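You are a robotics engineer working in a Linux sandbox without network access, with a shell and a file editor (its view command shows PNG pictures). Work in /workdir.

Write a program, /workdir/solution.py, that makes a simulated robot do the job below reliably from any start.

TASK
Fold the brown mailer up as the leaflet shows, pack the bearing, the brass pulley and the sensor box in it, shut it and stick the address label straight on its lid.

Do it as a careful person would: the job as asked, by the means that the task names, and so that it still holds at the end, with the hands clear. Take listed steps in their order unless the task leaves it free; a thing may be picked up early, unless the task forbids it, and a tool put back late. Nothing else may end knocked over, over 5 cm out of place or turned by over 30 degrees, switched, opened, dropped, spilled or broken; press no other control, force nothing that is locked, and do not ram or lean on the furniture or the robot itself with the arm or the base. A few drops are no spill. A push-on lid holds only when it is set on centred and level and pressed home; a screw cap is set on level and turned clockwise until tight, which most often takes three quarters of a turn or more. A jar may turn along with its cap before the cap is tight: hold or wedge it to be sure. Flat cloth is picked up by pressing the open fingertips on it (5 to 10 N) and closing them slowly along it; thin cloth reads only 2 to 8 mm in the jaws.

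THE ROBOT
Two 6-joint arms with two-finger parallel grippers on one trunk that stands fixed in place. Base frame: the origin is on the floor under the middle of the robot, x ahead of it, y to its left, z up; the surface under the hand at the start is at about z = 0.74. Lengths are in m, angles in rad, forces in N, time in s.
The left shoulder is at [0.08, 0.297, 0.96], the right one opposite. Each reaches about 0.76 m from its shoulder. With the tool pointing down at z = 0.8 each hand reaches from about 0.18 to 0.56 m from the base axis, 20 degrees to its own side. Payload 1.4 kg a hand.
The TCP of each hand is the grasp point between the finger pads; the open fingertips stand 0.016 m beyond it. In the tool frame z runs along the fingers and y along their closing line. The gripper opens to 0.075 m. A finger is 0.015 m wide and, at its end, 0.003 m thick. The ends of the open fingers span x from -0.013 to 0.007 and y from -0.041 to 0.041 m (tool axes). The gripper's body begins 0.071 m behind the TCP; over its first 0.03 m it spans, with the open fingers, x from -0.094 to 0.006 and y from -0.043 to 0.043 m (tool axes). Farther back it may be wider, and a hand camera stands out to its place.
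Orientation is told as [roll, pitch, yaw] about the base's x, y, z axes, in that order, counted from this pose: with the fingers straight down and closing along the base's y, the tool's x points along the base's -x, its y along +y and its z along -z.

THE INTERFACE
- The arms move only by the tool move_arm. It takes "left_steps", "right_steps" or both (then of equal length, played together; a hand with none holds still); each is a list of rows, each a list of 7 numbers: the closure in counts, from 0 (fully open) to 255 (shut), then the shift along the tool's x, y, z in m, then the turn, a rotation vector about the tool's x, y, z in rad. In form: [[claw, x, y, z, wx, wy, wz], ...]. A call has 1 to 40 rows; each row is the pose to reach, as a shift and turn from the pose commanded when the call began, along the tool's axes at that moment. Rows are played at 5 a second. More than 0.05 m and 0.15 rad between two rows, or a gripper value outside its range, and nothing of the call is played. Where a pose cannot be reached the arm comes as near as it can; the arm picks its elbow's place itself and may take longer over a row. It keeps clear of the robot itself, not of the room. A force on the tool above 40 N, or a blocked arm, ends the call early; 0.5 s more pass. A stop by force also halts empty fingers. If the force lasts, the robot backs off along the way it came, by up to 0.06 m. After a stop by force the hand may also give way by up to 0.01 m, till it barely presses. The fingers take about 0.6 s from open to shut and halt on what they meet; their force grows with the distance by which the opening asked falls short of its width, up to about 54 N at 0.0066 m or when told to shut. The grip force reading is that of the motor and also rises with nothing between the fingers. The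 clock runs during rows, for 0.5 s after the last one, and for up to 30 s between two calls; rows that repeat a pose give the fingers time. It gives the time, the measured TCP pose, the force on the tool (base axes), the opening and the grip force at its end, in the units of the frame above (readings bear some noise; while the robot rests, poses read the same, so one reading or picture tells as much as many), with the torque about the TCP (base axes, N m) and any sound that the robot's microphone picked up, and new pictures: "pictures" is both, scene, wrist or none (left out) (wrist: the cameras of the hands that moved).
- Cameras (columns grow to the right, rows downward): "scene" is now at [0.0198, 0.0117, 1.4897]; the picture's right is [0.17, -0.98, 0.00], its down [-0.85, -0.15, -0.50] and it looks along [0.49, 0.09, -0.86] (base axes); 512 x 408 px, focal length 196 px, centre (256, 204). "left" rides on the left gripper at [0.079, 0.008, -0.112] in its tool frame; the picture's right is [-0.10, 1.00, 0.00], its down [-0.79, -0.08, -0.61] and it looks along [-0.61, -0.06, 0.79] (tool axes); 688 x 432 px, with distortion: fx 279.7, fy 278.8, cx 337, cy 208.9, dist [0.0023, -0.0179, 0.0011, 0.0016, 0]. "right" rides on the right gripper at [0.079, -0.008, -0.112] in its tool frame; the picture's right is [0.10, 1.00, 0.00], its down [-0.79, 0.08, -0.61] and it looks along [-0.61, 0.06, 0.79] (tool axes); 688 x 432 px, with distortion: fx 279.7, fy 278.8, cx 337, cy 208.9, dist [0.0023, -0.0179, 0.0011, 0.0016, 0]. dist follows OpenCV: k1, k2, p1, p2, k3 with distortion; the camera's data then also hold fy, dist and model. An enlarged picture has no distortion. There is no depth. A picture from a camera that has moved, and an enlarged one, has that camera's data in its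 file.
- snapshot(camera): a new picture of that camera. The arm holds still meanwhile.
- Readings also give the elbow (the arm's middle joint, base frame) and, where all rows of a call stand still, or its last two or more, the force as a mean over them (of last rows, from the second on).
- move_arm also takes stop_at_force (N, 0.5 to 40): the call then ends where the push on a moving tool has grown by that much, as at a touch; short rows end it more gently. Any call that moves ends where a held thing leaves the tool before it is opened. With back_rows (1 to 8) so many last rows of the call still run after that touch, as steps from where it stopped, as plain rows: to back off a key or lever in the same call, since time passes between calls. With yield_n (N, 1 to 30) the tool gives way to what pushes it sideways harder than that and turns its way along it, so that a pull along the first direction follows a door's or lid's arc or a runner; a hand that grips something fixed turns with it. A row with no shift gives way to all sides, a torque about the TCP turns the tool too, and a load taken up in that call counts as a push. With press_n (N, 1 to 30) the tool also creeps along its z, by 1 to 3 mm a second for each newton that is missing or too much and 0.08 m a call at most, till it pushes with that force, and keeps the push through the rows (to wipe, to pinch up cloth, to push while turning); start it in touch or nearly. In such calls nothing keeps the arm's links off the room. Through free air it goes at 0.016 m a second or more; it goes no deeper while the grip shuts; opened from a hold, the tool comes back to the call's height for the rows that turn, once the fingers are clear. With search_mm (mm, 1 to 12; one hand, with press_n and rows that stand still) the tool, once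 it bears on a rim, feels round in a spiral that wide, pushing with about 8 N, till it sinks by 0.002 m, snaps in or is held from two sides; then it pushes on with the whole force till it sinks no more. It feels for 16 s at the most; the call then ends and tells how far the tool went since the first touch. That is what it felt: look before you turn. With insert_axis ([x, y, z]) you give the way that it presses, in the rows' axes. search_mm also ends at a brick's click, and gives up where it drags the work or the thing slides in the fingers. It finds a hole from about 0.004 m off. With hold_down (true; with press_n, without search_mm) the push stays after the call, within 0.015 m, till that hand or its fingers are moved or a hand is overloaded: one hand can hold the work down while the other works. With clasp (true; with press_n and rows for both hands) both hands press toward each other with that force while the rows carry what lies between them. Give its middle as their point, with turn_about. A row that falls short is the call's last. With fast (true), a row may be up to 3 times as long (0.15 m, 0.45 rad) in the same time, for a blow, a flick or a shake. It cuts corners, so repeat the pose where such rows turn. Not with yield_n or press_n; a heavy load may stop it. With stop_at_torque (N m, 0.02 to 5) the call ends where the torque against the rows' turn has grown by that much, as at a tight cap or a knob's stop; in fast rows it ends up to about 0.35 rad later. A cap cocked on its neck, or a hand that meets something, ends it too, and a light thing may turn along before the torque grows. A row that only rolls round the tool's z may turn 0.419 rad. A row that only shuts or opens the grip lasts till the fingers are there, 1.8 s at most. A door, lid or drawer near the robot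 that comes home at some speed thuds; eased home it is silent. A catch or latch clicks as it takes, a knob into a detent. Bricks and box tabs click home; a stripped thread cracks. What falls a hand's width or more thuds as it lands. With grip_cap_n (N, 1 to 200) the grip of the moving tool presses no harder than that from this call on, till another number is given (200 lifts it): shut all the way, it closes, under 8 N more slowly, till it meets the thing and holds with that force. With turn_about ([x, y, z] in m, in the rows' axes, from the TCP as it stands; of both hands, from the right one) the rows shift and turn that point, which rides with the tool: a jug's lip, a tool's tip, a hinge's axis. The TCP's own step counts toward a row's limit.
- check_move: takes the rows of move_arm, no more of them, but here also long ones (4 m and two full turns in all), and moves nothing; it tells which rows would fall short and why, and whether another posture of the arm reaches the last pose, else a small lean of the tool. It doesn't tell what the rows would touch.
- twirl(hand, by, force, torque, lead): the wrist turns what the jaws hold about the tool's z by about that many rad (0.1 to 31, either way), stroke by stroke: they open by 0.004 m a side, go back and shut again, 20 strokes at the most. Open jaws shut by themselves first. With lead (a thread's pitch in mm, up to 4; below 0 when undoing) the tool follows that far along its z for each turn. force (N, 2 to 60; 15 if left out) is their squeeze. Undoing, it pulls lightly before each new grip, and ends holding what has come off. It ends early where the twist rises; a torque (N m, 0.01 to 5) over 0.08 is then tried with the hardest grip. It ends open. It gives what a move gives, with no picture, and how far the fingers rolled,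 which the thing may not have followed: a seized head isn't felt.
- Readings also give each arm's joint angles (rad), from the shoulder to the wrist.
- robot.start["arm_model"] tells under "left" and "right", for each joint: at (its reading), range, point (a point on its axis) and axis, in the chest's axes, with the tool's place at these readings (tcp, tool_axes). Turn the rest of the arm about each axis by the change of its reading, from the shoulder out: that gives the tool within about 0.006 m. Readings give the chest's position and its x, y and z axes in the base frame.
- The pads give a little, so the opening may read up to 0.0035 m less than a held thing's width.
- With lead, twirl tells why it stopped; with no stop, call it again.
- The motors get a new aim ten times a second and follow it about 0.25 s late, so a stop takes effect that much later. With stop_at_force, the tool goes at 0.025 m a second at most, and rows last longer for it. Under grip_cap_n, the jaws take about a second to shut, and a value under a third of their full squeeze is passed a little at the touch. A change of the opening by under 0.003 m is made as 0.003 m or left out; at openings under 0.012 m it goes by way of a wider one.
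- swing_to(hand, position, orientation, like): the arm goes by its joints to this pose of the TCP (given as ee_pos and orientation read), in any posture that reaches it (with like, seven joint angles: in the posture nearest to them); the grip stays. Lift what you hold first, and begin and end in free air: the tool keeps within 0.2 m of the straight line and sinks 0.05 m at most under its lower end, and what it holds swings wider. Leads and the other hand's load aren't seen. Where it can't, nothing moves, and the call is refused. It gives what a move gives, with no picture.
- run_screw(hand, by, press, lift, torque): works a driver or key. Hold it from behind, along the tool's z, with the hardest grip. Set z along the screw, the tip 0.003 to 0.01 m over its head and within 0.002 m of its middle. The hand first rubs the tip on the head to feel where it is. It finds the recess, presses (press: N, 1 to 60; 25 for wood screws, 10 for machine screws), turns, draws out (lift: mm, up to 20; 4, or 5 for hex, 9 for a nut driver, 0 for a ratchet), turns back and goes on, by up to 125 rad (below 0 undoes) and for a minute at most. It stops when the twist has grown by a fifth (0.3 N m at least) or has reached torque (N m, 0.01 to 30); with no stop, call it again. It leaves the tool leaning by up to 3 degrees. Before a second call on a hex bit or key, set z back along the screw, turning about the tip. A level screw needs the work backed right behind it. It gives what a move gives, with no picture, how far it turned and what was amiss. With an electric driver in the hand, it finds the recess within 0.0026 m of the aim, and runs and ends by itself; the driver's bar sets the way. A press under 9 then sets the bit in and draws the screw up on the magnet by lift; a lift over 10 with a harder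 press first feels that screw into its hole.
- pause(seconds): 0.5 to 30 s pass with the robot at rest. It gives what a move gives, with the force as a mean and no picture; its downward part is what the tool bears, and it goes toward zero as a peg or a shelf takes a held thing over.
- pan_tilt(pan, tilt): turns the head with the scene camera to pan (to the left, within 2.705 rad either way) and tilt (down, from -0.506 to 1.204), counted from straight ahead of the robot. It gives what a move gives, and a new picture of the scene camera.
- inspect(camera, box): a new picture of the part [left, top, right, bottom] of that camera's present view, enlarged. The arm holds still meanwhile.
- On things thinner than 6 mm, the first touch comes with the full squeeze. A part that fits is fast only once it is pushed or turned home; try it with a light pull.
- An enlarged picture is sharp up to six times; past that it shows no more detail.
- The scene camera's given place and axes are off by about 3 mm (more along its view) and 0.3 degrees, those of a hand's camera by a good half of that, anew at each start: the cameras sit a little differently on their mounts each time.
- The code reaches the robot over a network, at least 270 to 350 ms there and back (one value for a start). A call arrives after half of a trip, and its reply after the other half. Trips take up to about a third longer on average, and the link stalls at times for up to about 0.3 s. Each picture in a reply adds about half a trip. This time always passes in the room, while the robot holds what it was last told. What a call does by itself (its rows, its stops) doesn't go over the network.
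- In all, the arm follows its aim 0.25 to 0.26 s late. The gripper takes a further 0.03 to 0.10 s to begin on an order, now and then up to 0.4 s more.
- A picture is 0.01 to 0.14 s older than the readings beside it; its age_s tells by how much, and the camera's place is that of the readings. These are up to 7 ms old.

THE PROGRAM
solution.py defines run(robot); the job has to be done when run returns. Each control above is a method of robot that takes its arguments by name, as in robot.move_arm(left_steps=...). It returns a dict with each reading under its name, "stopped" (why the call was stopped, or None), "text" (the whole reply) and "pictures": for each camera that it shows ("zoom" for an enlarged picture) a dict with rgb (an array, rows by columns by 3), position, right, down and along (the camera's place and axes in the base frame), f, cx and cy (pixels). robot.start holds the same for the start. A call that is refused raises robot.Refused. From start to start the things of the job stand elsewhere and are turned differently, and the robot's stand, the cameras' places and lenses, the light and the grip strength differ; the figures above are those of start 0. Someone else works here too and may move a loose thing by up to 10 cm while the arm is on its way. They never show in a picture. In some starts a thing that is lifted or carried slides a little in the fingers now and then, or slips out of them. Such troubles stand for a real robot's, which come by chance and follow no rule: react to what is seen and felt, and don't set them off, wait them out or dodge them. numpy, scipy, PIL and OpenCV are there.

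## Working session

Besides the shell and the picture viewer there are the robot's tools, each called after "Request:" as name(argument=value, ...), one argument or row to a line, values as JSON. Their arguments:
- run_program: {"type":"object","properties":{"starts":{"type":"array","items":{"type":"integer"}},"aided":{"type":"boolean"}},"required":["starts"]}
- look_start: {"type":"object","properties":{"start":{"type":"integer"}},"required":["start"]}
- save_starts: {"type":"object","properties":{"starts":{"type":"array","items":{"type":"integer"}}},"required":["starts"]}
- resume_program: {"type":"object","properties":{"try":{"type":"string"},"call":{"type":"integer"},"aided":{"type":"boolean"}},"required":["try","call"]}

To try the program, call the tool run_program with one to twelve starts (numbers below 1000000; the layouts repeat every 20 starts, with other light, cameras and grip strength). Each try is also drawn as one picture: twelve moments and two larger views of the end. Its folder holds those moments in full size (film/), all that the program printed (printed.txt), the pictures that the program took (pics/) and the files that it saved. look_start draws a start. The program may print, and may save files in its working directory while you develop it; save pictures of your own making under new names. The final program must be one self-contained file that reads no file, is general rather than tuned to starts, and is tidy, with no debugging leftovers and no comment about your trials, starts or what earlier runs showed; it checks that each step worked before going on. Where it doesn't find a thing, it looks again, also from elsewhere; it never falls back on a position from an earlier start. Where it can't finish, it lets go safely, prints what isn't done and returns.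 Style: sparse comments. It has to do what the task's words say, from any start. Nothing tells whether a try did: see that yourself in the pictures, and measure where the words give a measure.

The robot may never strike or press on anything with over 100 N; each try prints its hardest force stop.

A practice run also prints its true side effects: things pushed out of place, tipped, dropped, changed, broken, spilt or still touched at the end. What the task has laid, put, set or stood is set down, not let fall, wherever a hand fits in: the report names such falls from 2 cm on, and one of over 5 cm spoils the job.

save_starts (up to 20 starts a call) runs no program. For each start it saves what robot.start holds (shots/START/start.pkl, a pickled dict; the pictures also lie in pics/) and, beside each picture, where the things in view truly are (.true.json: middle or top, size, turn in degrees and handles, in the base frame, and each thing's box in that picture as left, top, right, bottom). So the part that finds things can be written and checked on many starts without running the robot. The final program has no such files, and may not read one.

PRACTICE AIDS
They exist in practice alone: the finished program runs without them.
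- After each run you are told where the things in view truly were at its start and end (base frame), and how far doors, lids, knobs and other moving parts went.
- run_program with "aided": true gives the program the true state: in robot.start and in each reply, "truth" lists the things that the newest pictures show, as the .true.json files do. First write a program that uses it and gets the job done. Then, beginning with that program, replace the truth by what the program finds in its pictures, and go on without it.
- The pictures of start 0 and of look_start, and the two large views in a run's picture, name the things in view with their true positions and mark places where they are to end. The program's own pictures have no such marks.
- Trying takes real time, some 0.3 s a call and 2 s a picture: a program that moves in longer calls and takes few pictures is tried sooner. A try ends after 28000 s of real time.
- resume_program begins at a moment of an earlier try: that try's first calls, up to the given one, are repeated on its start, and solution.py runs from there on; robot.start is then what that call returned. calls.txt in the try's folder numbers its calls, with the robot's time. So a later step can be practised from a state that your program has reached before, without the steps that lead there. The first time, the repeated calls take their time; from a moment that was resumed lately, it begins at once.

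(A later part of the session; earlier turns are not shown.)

```bash
cd /workdir && wc -l src/*.py && cat src/c_fold.py
```

```text
   272 src/a_core.py
   361 src/b_see.py
   468 src/c_fold.py
   210 src/d_pack.py
    96 src/e1.py
    86 src/e2.py
   102 src/e3.py
    88 src/e4.py
   174 src/e5.py
    26 src/e6.py
    27 src/e7.py
    24 src/e8.py
    15 src/e9.py
   543 src/e_job.py
   138 src/x_dbg.py
  2630 total


# ---------------------------------------------------------------- folding

def polar(angle):
    return np.array([np.cos(angle * DEG), np.sin(angle * DEG)])


def span(a, b, step):
    return np.linspace(a, b, int(np.ceil(abs(b - a) / step)) + 1)


def blend(t, keys):
    return np.array([np.interp(t, list(keys), column) for column in zip(*keys.values())])


class Folder:
    """Folds the mailer. Places are in mm: toward the hand's own side, toward the lid, and up."""

    def __init__(self, arms, box):
        self.arms, self.box = arms, box
        self.rise = {h: 0.0 for h in HANDS}

    def axes(self, h):
        return self.box.R * [-SIDE[h], 1, 1]

    def place(self, h, at, R, gap, push, finger):
        """The aim that puts the middle of the fingertips, or the tip toward `finger`, at this place."""
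        M = self.axes(h)
        lever = np.zeros(3) if finger is None else R[:, 1] * np.sign(R[:, 1] @ M @ finger) * gap * MM / 2
        p = self.box.centre + M @ at * MM + Z * self.rise[h]
        return Aim(p - lever, R, gap * MM, M @ push, np.cross(lever, M @ push))

    def aim(self, h, at, pose, gap=0, push=(0, 0, 0), finger=None):
        """pose: the camera's turn from the front to the hand's own side, then the leans to that side and the front."""
        yaw, out, front = np.array(pose) * DEG
        lean = self.axes(h) @ [np.tan(out), 1e-9 - np.tan(front), 0]
        R = tool(self.box.yaw + np.pi / 2 - SIDE[h] * yaw, lean, np.arctan(np.linalg.norm(lean)))
        corner = max(4 * R[2, 0], -6 * R[2, 0]) + 2.5 * abs(R[2, 1])
        return self.place(h, at + corner * Z, R, gap, push, finger)

    def slanted(self, h, at, up, edge, push=(0, 0, 0), gap=0, finger=None):
        """Fingers that slant along `up`, their pads along `edge` and the camera away from it."""
        M, up = self.axes(h), unit(up)
        x = M @ unit((up @ edge) * up - edge)
        return self.place(h, at, np.column_stack([x, np.cross(x, M @ up), -M @ up]), gap, push, finger)

    def touched(self, h, sunk=3):
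        """Takes the height at which the fingertip bears as the true one."""
        a = self.arms.aim[h]
        self.rise[h] += np.clip(self.arms.pose(h)[0][2] - a.p[2] - sunk * MM - 0.1 * MM * a.push[2], -8 * MM, 8 * MM)

    def hold(self, h, u, v, pose, force=18):
        a = self.aim(h, (u, v, 2.6), pose)
        return [a.but(Z * z * MM) for z in (70, 22, 11, 7, 3.5, 0)] + [a.but(push=-Z * f) for f in (1, 2, 4, force)]

    def land(self, h, at, pose, gap=0, finger=None):
        a = self.aim(h, (*at, 0), pose, gap, finger=finger)
        return ([a.but(Z * z * MM) for z in (70, 22, 11, 7, 3.5, 0, -3)]
                + [self.aim(h, (*at, -3), pose, gap, (0, 0, -f), finger) for f in (1, 2, 4)])

    def clear(self, h, by=0.07):
        a = self.arms.aim[h].but(push=0 * Z, twist=0 * Z)
        return [a, a.but(Z * by)]

    def pry(self, h, hinge, length, pose, thrust, lift, angle):
        """Presses a pad on the edge of a flat panel and turns the panel up by friction."""
        A = self.arms
        hinge = np.array([*hinge, 0.0])

        def at(t, out=0.0, push=(0, 0), spin=(0, 0)):
            c, s = polar(t)
            radial, across = s * Z + c * X, c * Z - s * X
            f = -push[0] * X - push[1] * Z - spin[0] * radial + spin[1] * across
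            return self.aim(h, hinge + (length + out) * radial, pose, 70, f, X)

        def turning(angles):
            return [at(t, spin=(thrust * (1 - t / 300), lift * min(1, 0.15 + t / 12))) for t in angles]

        first = 390 / length
        for attempt in range(5):
            if attempt:
                A.go({h: [at(12), at(12, 11)] + self.land(h, (hinge + (length + 11) * X)[:2], pose, 70, X)[2:]})
            self.touched(h)
            way = [at(0, s, (f, 5)) for s, f in ((10, 1), (10, 2), (8, 3), (4, 3.5), (0, 3.5), (0, 4.5))]
            way += [at(0, 0, (f, 5)) for f in span(5.5, max(5.5, thrust), 2)]
            way += [at(0, 0, (thrust, down)) for down in (3, 1, 0)]
            A.go({h: way + turning(first * np.array([0.12, 0.37, 0.62, 1]))})
            self.note('edge', h, OTHER[h])
            if (at(0).p - A.pose(h)[0]) @ self.axes(h) @ X < 0.022:
                break
        return turning(span(1.6 * first, angle, 0.9 * first)), [at(angle - 8, spin=(thrust / 3, lift / 3)), at(angle - 15, 2), at(angle - 15, 14)]

    def pinch(self, h, grip, wide, force):
        """Comes from the side to a panel that has been turned up a little, and shuts the jaws on it."""
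        side, under = self.axes(h) @ X, grip.R[:, 1] * SIDE[h]
        way = [grip.but(side * u * MM + Z * z * MM - under * 0.008, gap=wide * MM + 0.016)
               for u, z in ((36, 30), (36, 8), (34, 0), (22, 0), (10, 0))]
        self.arms.go({h: way + [grip.but(gap=wide * MM)] + [grip] * 5}, grip_cap_n=force)

    def on_ear(self, h, wall, push=0.0):
        """The aim for jaws that hold a front ear, with the front wall at this angle."""
        c, s = polar(wall)
        t, n = np.array([0, -c, s]), np.array([0, s, c])
        up = unit([0.64 - 0.12 * s, 0.2, 0.75])
        w = unit(up - (up @ t) * t)
        return self.slanted(h, (85, -51.5, 1.3) + 36 * t + 17 * w, up, -t, push * (n - 0.5 * X))

    def front_wall(self, h, flat=True):
        """Turns up an ear, if it is still flat, and lifts the front wall by it."""
        A, o = self.arms, OTHER[h]
        pose = (-5, 7, -7)
        A.go({h: [self.aside(h)] + flat * self.land(h, (144, -72), pose, 70, X), o: self.hold(o, 36, -24, (58, 34, -4), 21)})
        if flat:
            up, off = self.pry(h, (85, -72), 48.3, pose, 6, 3, 48)
            A.go({h: up + up[-1:] + off})
        self.pinch(h, self.on_ear(h, 0), 24, 18)
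        self.note('ear pinched', h, o, look=(85, -70))
        way = [self.on_ear(h, t, min(7.5, t / 3)) for t in span(6, 64, 7)]
        A.go({h: way + way[-1:]})
        self.note('lifted', h, o, look=(85, -70))
        free = self.on_ear(h, 28).but(gap=0.024)
        A.go({h: [self.on_ear(h, 44, 2), self.on_ear(h, 28), free, free, free.but(-free.R[:, 2] * 0.04)]}, grip_cap_n=200)

    def on_wall(self, h, wall, gap=0, push=(0, 0), depth=24, u=72, least=72):
        """The aim for jaws astride the end of the front wall, the outer pad on its top edge."""
        t, n = np.array([0, *polar(180 - wall)]), np.array([0, *polar(90 - wall)])
        hand = np.array([0, *polar(180 - max(wall, least))])
        slant = np.interp(wall, (40, 76), (32, 41)) * DEG
        p = (u, -51.5, 1.3) + 54 * t - depth * hand - 1.3 * n * (gap > 0)
        return self.slanted(h, np.maximum(p, (0, -200, 6)), np.cos(slant) * hand + np.sin(slant) * X, -X, (0, *push), gap, -Y)

    def front_over(self, h):
        """Gets behind the front wall, pushes it up, then grips it and bends it over."""
        A, o = self.arms, OTHER[h]
        if not A.aim[o].push.any():
            A.go({o: self.hold(o, 36, -24, (58, 34, -4), 21)})
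        start = self.on_wall(h, 15, 70, least=82).but(-self.axes(h) @ Y * 0.010)
        way = [self.aim(h, (115, -75, 80), (45, 28, -2), 70), start.but(Z * 0.055), start.but(Z * 0.015), start]
        way += [self.on_wall(h, 18, 70, (2, -0.5)), self.on_wall(h, 20, 70, (5, 1))]
        for t in span(26, 76, 8):
            thrust, across = np.interp(t, (35, 70), (4.5, 0)), np.interp(t, (20, 34, 76), (1.5, 4.5, 5.5))
            push = across * polar(90 - t) - thrust * polar(180 - t)
            way.append(self.on_wall(h, t, np.interp(t, (30, 76), (70, 34)), push, np.interp(t, (35, 76), (20, 24))))
        A.go({h: way + way[-1:]})
        self.note('pushed', h, o, look=(0, -51))
        A.go({h: [self.on_wall(h, 76, 20, (4, 0)), self.on_wall(h, 78, 0, (2, -1))] + [self.on_wall(h, 80, 0, (0, -3))] * 4})
        self.note('gripped', h, o, look=(0, -51))
        A.go({o: self.clear(o, 0.03) + [self.aside(o)]})
        way = [self.on_wall(h, t, 0, (0, -5)).but(twist=-0.3 * self.box.u) for t in span(86, 144, 8)]
        A.go({h: way + way[-1:]})
        self.note('bent', h, look=(0, -51))
        free = self.on_wall(h, 82).but(gap=0.03)
        way = [self.on_wall(h, t, 0, (0, -3)) for t in span(130, 82, 12)]
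        A.go({h: way + [free, free, free.but(Z * 0.05)]})
        self.note('released', h, look=(0, -51))

    def on_wing(self, h, wall, push=(0, 0)):
        """The aim for jaws that hold a wing, with the back wall and the lid at this angle."""
        t = np.array([0, *polar(min(wall * 1.04, 141))])
        up = unit([0.66, -0.28, 0.7])
        p = np.array([77, *((51.5, 1.3) + 53 * polar(wall))]) + 58 * t + 30 * unit(up - (up @ t) * t) - 8 * up
        return self.slanted(h, p, up, t, (0, *push))

    def press_wall(self, h, wall, force=0.0, above=0.0):
        """The aim for a fingertip on the outside of the back wall, bent far over."""
        v, z = (51.5, 1.3) + 43 * polar(wall) + 1.3 * polar(wall - 90)
        return self.aim(h, (45, v, z + above), (90, 28, -15), 0, (0, *(force * polar(max(wall, 154) + 90))))

    def crease_back(self, h):
        """Presses the back wall down so far that it springs back nearly upright; this hand follows with the wing."""
        A, o = self.arms, OTHER[h]
        beside = self.aim(o, (145, 15, 65), (30, 32, -8))
        A.go({o: self.clear(o, 0.02) + [beside, self.press_wall(o, 131, 0, 35), self.press_wall(o, 131, 0, 5)]})
        way = [(132, 1), (135, 3), (138, 5), (143, 7), (148, 9), (152, 11), (155, 13), (157, 15)] + [(158, 16.5)] * 3
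        A.go({h: [self.on_wing(h, t, (0, -2)) for t, _ in way], o: [self.press_wall(o, t, f) for t, f in way]})
        self.note('wall down', h, o, look=(0, 51))
        A.go({h: [self.on_wing(h, t, (0, -2.5)) for t in (150, 143, 136, 136, 136)],
              o: [self.press_wall(o, 150, 6), self.press_wall(o, 143, 2), self.press_wall(o, 133), self.press_wall(o, 133, 0, 35), beside]})
        A.go({o: [self.aside(o)]})

    def back_wall(self, h):
        """Turns up a wing of the lid, and by it bends the back wall over."""
        A, o = self.arms, OTHER[h]
        pose = (-10, 6, 18)
        A.go({h: self.land(h, (133, 166), pose, 70, X), o: self.clear(o, 0.04) + self.hold(o, 55, 150, (35, 24, 24))})
        up, off = self.pry(h, (77, 166), 45, pose, 6.5, 3.5, 55)
        A.go({h: up + up[-1:] + off})
        self.pinch(h, self.on_wing(h, 0), 28, 14)
        self.note('wing pinched', h, o)
        A.go({o: self.clear(o, 0.05) + self.hold(o, 40, 5, (80, 21, 3), 21)})
        way = [self.on_wing(h, t, min(3.5, t / 6) * polar(90 + t)) for t in span(6, 74, 10)]
        A.go({h: way + [self.on_wing(h, t) for t in (62, 50, 38)]})
        A.go({o: self.clear(o, 0.06) + self.hold(o, 132, -5, (-15, 32, -6), 22)})
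        self.note('moved', h, o)
        way = [self.on_wing(h, t, t / 32 * polar(np.interp(t, (0, 105, 136), (90, 195, 265)))).but(-Z * 0.004 * (t < 110))
               for t in span(50, 136, 10)]
        A.go({h: way + way[-1:]})
        self.note('wall 136', h, o, look=(0, 51))
        self.crease_back(h)
        way = [self.on_wing(h, t, (0, (90 - t) / 15)) for t in span(126, 90, 12)]
        free = way[-1].but(gap=0.03)
        A.go({h: way + [free, free, free.but(-free.R[:, 2] * 0.05)]}, grip_cap_n=200)
        self.note('released', h, o, look=(0, 51))

    def steady(self, h, box=None, depth=26, u=56):
        """Grips the front wall, slides the mailer to a new place and presses it down there."""
        def at(wall, gap=0, down=0):
            return self.on_wall(h, wall, gap, (0, -down), depth, u)
        wide = at(82).but(gap=0.04)
        way = [self.aside(h), wide.but(Z * 0.05), wide] + [at(82)] * 4
        self.box = box or self.box
        self.arms.go({h: way + [at(84)] * 2 + [at(86, 0, 4), at(88, 0, 16)]}, step=0.02)

    def aside(self, h):
        return self.aim(h, (165, -20, 110), (30, 15, 8))

    def sweep(self, h, end, poses, back):
        """Sweeps an ear of the back (end 1) or front (end -1) wall through the angles that the poses are given for."""
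        A, first, last = self.arms, min(poses), max(poses)

        def at(t, r=36, push=0.0):
            u, v = (85, 56 if end > 0 else 53) + r * polar(-t) + 4 * polar(90 - t)
            f = push * polar(-90 - t)
            return self.aim(h, (u, v * end, 19 if end > 0 else 14), blend(t, poses), 0, (f[0], f[1] * end, 0))

        side, start = self.axes(h) @ X, at(first, 42)
        A.go({h: [start.but(side * 0.04 + Z * 0.06), start.but(side * 0.03 + Z * 0.01), start]})
        way = [at(t, 38, max(0, t / 110, (t - 110) / 16)) for t in span(first + 20, last, 15)]
        A.go({h: way + way[-1:]})
        self.note('ear over', h, look=(85, 0))
        way = [at(t) for t in span(last - 20, back, 20)]
        A.go({h: way + [way[-1].but(side * 0.04 + Z * 0.05)]})
        self.note('ear free', h, look=(85, 0))

    def ears(self, h):
        """Folds both ears of a side in; the back one takes two strokes, as the hand has to get round the wing."""
        self.sweep(h, 1, {-30: (5, 55, 24), 30: (0, 55, 30), 95: (-10, 58, 28)}, 65)
        self.sweep(h, -1, {-30: (55, 28, 18), 0: (55, 28, 18), 75: (75, 32, 10), 156: (82, 45, -5)}, 75)
        self.sweep(h, 1, {20: (90, 47, 43), 60: (90, 44, 34), 120: (90, 41, 26), 156: (90, 41, 30)}, 75)

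    def upright(self, h):
        """Pulls the back wall upright by its ear."""
        def at(wall, gap=0, push=0, u=85):
            v, z = (51.5, 1.3) + 30 * polar(wall) + 25 * polar(wall + 90)
            return self.aim(h, (u, v, z - 3), (0, 0, 0.6 * wall - 8), gap, (0, -push / 4, -push)).but(twist=self.box.u * push / 35)
        A = self.arms
        wide = at(72, 50, u=88)
        A.go({h: [wide.but(Z * 0.06 - self.box.v * 0.02), wide.but(Z * 0.02), wide, at(72, 20)] + [at(72)] * 4}, grip_cap_n=200)
        A.go({h: [at(77, 0, 3), at(83, 0, 6), at(89, 0, 9)] + [at(94, 0, 11)] * 3})
        self.note('ear down', h, look=(85, 0))
        free = at(90, 30)
        A.go({h: [at(90, 0, 3), at(90)] + [free] * 3 + [free.but(Z * 0.05 - self.box.v * 0.03)]})
        self.note('let go', h, look=(85, 0))

    def let_go(self, h, gap=0.03, by=0.07):
        a = self.arms.aim[h].but(push=0 * Z, twist=0 * Z)
        self.arms.go({h: [a] + [a.but(gap=gap)] * 3 + [a.but(-a.R[:, 2] * by, gap=gap), self.aside(h)]}, grip_cap_n=200)

    def side_top(self, h, thrust=4):
        """Turns up the inner wall of a side and bends it well over; on a high arc the outer of its two creases gives."""
        A, v, pose = self.arms, -30, (-6, 6, 20)
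        A.go({h: self.land(h, (212, v), pose, 70, X)})
        if not HIGH:  #DBG
            way = self.pry(h, (125, v), 75.5, pose, thrust, 2, 30)[0]  #DBG
            way += [self.aim(h, (u, v, z), pose, 70, (-f, 0, 0), X) for u, z, f in ((170, 42, 2), (150, 44, 1.5), (128, 44, 1.5), (112, 41, 1))]  #DBG
        else:  #DBG
          way = self.pry(h, (125, v), 75.5, pose, thrust, 2, 18)[0]
          way += [self.aim(h, (u, v, z), (-6, out, 20), 70, (-f, 0, 0), X) for u, z, out, f in (
            (192, 35, 8, 3), (184, 47, 10, 2.7), (173, 56, 11, 2.5), (160, 60, 11, 2.2), (145, 56, 10, 2), (128, 48, 8, 1.5), (112, 41, 6, 1))]
        way += [self.aim(h, (105, v, 34), pose, 70, (-0.5, 0, -1), X)] * 2
        if STEPWISE and isinstance(A, Arms):  #DBG
            for a in way[:-2]:  #DBG
                A.go({h: [a]}); self.note('arc', h, look=(120, 0))  #DBG
            way = way[-2:]  #DBG
        A.go({h: way})
        self.note('top bent', h, look=(120, 0))
        A.go({h: [self.aim(h, (u, v, z), pose, 70, finger=X) for u, z in ((118, 52), (140, 70), (165, 85))] + [self.aside(h).but(gap=OPEN)]})
        self.note('top free', h, look=(120, 0))

    def side_wall(self, h):
        """Shovels the outer wall up, then squeezes the inner wall down over the ears till its tab is in the slot."""
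        A, v = self.arms, -20

        def at(u, z, out, gap, push=(0, 0)):
            return self.aim(h, (u, v, z), (0, out, 22), gap, (push[0], 0, push[1]), X)

        way = [at(185, 50, 42, 75)] + self.land(h, (160, v), (0, 42, 22), 75, X)[1:]
        A.go({h: way})
        self.touched(h)
        way = [at(u, 0, 42, 75, (-f, -1.5)) for u, f in ((156, 1), (150, 2), (144, 3), (140, 4), (139, 5))]
        for t in (3, 7, 12, *span(19, 92, 10)):
            thrust, across = np.interp(t, (20, 60), (5, 0.5)), np.interp(t, (0, 25, 90), (0.5, 3, 4))
            u, z = (88.3, 1.3) + np.interp(t, (10, 50, 90), (50, 43, 39)) * polar(t) + 2 * polar(t - 90)
            way.append(at(u, z, 42, 75, across * polar(t + 90) - thrust * polar(t)))
        A.go({h: way + way[-1:]})
        self.note('side up', h, look=(85, 0))

    def side_down(self, h):
        """Squeezes the inner wall down over the ears, then rolls and drags it lower till its tab clicks into the slot."""
        A = self.arms

        def at(z, out, gap, inward, down):
            return self.aim(h, (90, -20, z), (0, out, 22), gap, (-inward, 0, -down), X)

        def rolled(roll, down, grip):
            return self.on_side(h, 0, down, 20, -roll).but(twist=SIDE[h] * self.box.v * min(1, roll / 8) * grip / 30)

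        def there_and_back(most, grip):
            return ((grip, [rolled(roll, 7 + roll / 3, grip) for roll in (0, *span(0, most, 5), most, most)]),
                    (10, [rolled(roll, 8, 10) for roll in (*span(most, 0, 6), -3, -3, 0, 0)]))

        strokes = [(10, [at(20, 0, gap, 1, 2) for gap in (28, 20, 14)] + [rolled(0, 2, 0)] * 8),
                   *there_and_back(22 if h == 'right' else 13, 20), *there_and_back(14, 54),
                   (10, [rolled(0, down, 0) for down in (6, 11, 16, 20, 23, 26, 26, 26, 2)])]
        A.go({h: [at(40, 40, 56, 4, 0.5), at(39, 34, 44, 4, 1)]})
        A.clicked = False
        for ridge in (0, 24, 30, 30):
            if ridge:
                A.go({h: [at(22, 8, 20, 1, 1), at(27, 22, 26, 3, 1), at(32, 40, 27, 3, 1)]}, grip_cap_n=200)
                self.note('tilted', h, look=(85, 0))
                A.go({h: [at(31, 40, 24, 2, down) for down in (3, 8, ridge, ridge)]})
                self.note('ridge', h, look=(85, 0))
                A.go({h: [at(33, 38, 28, 3, 1)]})
            A.go({h: [at(37, 27, 42, 3.5, 1), at(33, 20, 40, 3, 1.5), at(26, 10, 38, 2, 3), at(20, 2, 36, 1, 3)]})
            for k, (grip, way) in enumerate(strokes):
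                A.go({h: way}, grip_cap_n=grip)
                self.note('stroke %d' % k, h, look=(85, 0))
                if A.clicked:
                    A.go({h: [self.on_side(h, 0, 0, 20)] + [self.on_side(h, 30, 0, 20)] * 3 + [self.on_side(h, 30, z=70)]}, grip_cap_n=200)
                    return
        raise Failed('a side wall does not latch')

    def on_side(self, h, gap=0, down=0, z=26, out=0):
        return self.aim(h, (85 - out / 2, -20, z), (0, out, 22), gap, (0, 0, -down))

    def hold_side(self, h, box=None):
        """Grips a finished side wall, slides the mailer to a new place and presses it down there."""
        over = [] if self.arms.aim[h].push.any() else [self.on_side(h, 30, z=70)]
        self.arms.go({h: over + [self.on_side(h, 30)] + [self.on_side(h)] * 5}, grip_cap_n=200)
        self.box = box or self.box
        way = [self.on_side(h, 0, f).but(twist=SIDE[h] * self.box.v * f / 30) for f in (0, 0, 4, 12)]
        self.arms.go({h: way}, step=0.02)

    def by_wing(self, h, u, v, gap, push=(0, 0, 0), z=110):
        """The aim for jaws that come from the side, astride the upright lid; the left ones pass under the tuck flap."""
        up, edge = ((0.83, 0.03, 0.56), -Z) if h == 'left' else ((0.76, -0.03, 0.65), Z)
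        return self.slanted(h, (u, 53 + v, z), up, edge, push, gap)

    def hold_lid(self, h):
        way = [self.aside(h), self.by_wing(h, 150, 0, 44, z=150), self.by_wing(h, 125, 0, 44), self.by_wing(h, 56, 0, 44)]
        self.arms.go({h: way + [self.by_wing(h, 56, 0, 0)] * 6 + [self.by_wing(h, 56, 0, 0, (0, 0, -7))]}, grip_cap_n=200)

    def wing(self, h):
        """Sweeps a wing forward with one finger till it is inside the jaws."""
        path = (145, 22, 0, 0), (111, 20, 0, 0), (110, 0, 0.5, 1), (107, -18, 1, 2), (96, -30, 1.5, 1.5), (78, -33, 2, 0), (64, -31, 2, -0.5), (52, -27, 2, 0)
        self.arms.go({h: [self.by_wing(h, 145, 0, 54, z=125)] + [self.by_wing(h, u, v + 27, 54, (-inward, -forward, 0)) for u, v, inward, forward in path]})
        self.note('wing over', h, OTHER[h], look=(85, 50))

    def first_wing(self, h):
        """Squeezes the wing so far that it springs back square."""
        A = self.arms
        self.wing(h)
        A.go({h: [self.by_wing(h, 51, -7, 17, (-1, 0, 0))] * 5}, grip_cap_n=200)
        A.go({h: [self.by_wing(h, u, -7, gap) for u, gap in ((62, 17), (75, 17), (100, 20), (135, 20))] + [self.aside(h)]})
        self.note('wing free', h, OTHER[h], look=(85, 50))

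    def last_wing(self, h):
        """Folds the second wing while the other hand holds the tuck flap, then holds the lid through it."""
        A, o = self.arms, OTHER[h]
        way = [self.aside(o).but(Z * 0.09)] + [self.on_lid(o, 89, along, 0, gap) for along, gap in ((165, 36), (112, 36))]
        A.go({o: way + [self.on_lid(o, 89, 112)] * 5 + [self.on_lid(o, 89, 112, push=(-8, 0))]})
        self.note('flap pinched', h, o, look=(0, 50))
        for _ in range(3):
            A.go({h: [self.by_wing(h, 56, 0, gap) for gap in (0, 30, 44, 44)]})
            self.wing(h)
            A.go({h: [self.by_wing(h, 51, -7, 17, (-1, 0, 0))] * 2 + [self.by_wing(h, 52, -1.3, 0)] * 4 + [self.by_wing(h, 52, -1.3, 0, (0, 0, -7))]})
            self.note('wing squeezed', h, o, look=(85, 50))
            if A.gap(h) > 1.4 * CARD:
                break
        else:
            raise Failed('a wing of the lid does not fold')
        A.go({o: [self.on_lid(o, 89, along, 0, gap) for along, gap in ((112, 0), (112, 30), (112, 30), (165, 30))]})

    def on_lid(self, h, lid, along, over=0.0, gap=0, push=(0, 0), lean=None, finger=None):
        """The aim for jaws at the lid's far edge; `lid` is its slope, `along` and `over` count from its hinge."""
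        t, n = np.array([0, *polar(180 - lid)]), np.array([0, *polar(90 - lid)])
        hand = t if lean is None else np.array([0, *polar(90 + lean)])
        return self.slanted(h, (-10, 52.3, 54.5) + along * t + over * n, hand + 0.85 * X, -X, push[0] * t + push[1] * n, gap, finger)

    def flap(self, h):
        """Pushes the tuck flap over with one finger while the other hand holds the lid, then squeezes it against the lid."""
        A, o = self.arms, OTHER[h]
        held, rest, bias = A.aim[o], None, 0.0

        def at(angle, radius, force=0.0, toward=0.0, gap=54):
            up, front = radius * polar(angle)
            return self.on_lid(h, 89, 100 + up, 3 - front - give, gap, force * polar(-90 - toward), finger=-Y)

        def push(way):
            A.go({h: way, o: [held.but(push=held.push - self.box.v * f, twist=self.box.u * f * 0.06) for f in (a.push @ self.box.v for a in way)]})
            tip = (A.pose(h)[0] - self.on_lid(h, 89, 100, 3, 54, finger=-Y).p) / MM
            return np.array([tip[2], -tip @ self.box.v - 0.3 * np.linalg.norm(way[-1].push)])

        for attempt in range(5):
            give, r = bias, 35.0
            start = self.on_lid(h, 89, 138, 20, 54, finger=-Y)
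            A.go({h: [start.but(Z * 0.032), start], o: [held] * 2})
            A.settle(h)
            if attempt:
                tip = push([at(a, r, 1.5, a) for a in (0, 15, 30, 40, 40)])
                t, force = np.arctan2(tip[1] - bias, tip[0]) / DEG, 4.5
            else:
                tip = push([at(a, 38, f, a) for a, f in ((0, 2), (4, 4), (8, 5), (8, 5))])
                t, force, rest, bias = 10.0, 7.0, A.pose(o)[0], np.clip(tip[1] - 6.5, -8, 12)
                give, r = bias, 38.0
            for _ in range(20):
                tip = push([at(min(t + lead, 112), r, force, min(t + 18, 100)) for lead in (6, 12, 12)])
                give = bias + np.clip(2 * (rest - A.pose(o)[0]) @ self.box.v / MM, -6, 10)
                tip[1] -= give
                was, t, reach = t, np.arctan2(tip[1], tip[0]) / DEG, np.linalg.norm(tip)
                self.note('flap %.0f r %.0f give %.0f force %.1f' % (t, reach, give, force), h, o, look=(0, 50))
                r, force = np.clip(reach + 2, 36, 40), min(force + np.clip((was + 12 - t) / 8, -1.5, 0.8), 14)
                if t > 95 or not 18 < reach < 43:
                    break
            if t > 95 and reach < 43:
                way = [self.on_lid(h, 89, along, 1.5 - give / 2, gap, (-share * force, 0), finger=Y) for along, gap, share in
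                       ((89, 44, 0.85), (88, 38, 0.8), (85, 33, 0.7), (82, 29, 0.5), (82, 26, 0.3), (82, 26, 0.15), (82, 26, 0.1))]
                A.go({h: way, o: [held]}, grip_cap_n=200)
                self.note('flap held', h, o, look=(0, 50))
                if (A.pose(h)[0] - way[-1].p) @ self.box.v < 0.009 and A.gap(h) < 0.03:
                    return
            way = [at(a, 60, gap=74) for a in span(np.clip(t, 40, 100), 20, 20)]
            A.go({h: way[:1] + way, o: [held]})
        raise Failed('the tuck flap does not fold')

    def shut(self, h):
        """Squeezes the tuck flap, lowers the lid by it and lets the flap spring out behind the front wall."""
        A = self.arms
        o = OTHER[h]
        A.go({o: [self.by_wing(o, u, -5, gap) for u, gap in ((52, 0), (52, 14), (52, 14), (75, 16), (100, 20), (135, 20))] + [self.aside(o)]})
        self.note('flap squeezed', h, look=(0, 50))
        way = [self.on_lid(h, t, 82, 1.5, 26, finger=Y).but(push=-Z * 4, twist=self.box.u * 0.15) for t in span(84, 37, 10)]
        A.go({h: way + way[-1:]})
        self.note('lowered', h, look=(0, 0))
        A.go({h: [self.on_lid(h, t, 81, 1.3, gap, (0, -3), lean, Y) for t, lean, gap in
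                  ((31, 55, 26), (26, 55, 26), (22, 53, 26), (18, 50, 27), (18, 50, 27))]})
        self.note('entered', h, look=(0, 0))
        A.go({h: [self.on_lid(h, t, 80, 1.3, gap, (0, -3.5), lean, Y) for t, lean, gap in ((17, 35, 33), (15, 15, 46), (13, 8, 56))]})
        self.note('unrolled', h, look=(0, 0))
        A.go({h: [self.on_lid(h, t, 80, 1.3, 56, (0, -f), 8, Y) for t, f in ((10, 5), (4, 7), (0, 9), (-1, 10), (-1, 10))]})
        self.note('home', h, look=(0, 0))
        way = [self.on_lid(h, 0, 80, 1.3, 56, (0, -f), 8, Y) for f in (6, 3, 1.5, 0)]
        A.go({h: way + [way[-1].but(Z * z * MM) for z in (3, 6, 10, 15, 22, 32, 50, 100)]})
        self.note('off', h, look=(0, 0))

    def press_lid(self, h):
        a = self.aim(h, (0, -36, 51), (90, 25, 5))
        way = [a.but(Z * z * MM) for z in (70, 45, 35, 28, 22, 16, 11, 7, 3.5, 0)] + [a.but(push=-Z * f) for f in (2, 4, 7, 7, 3, 1.5, 0)]
        self.arms.go({h: way + [a.but(Z * z * MM) for z in (3, 6, 10, 15, 20, 30, 40, 70)]})

    def shove(self, box):
        """Pushes the mailer on to a new place with a fingertip of each hand on its front wall."""
        def way(h, places):
            return [self.aim(h, (60, v, z), (90, 22, 8)) for v, z in places]
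        ways = {h: [self.aside(h)] + way(h, ((-76, 90), (-74, 32), (-58, 30))) for h in HANDS}
        self.box = box
        self.arms.go({h: ways[h] + way(h, ((-57, 30), (-57, 30), (-72, 32), (-75, 90))) + [self.aside(h)] for h in HANDS}, step=0.02)
```

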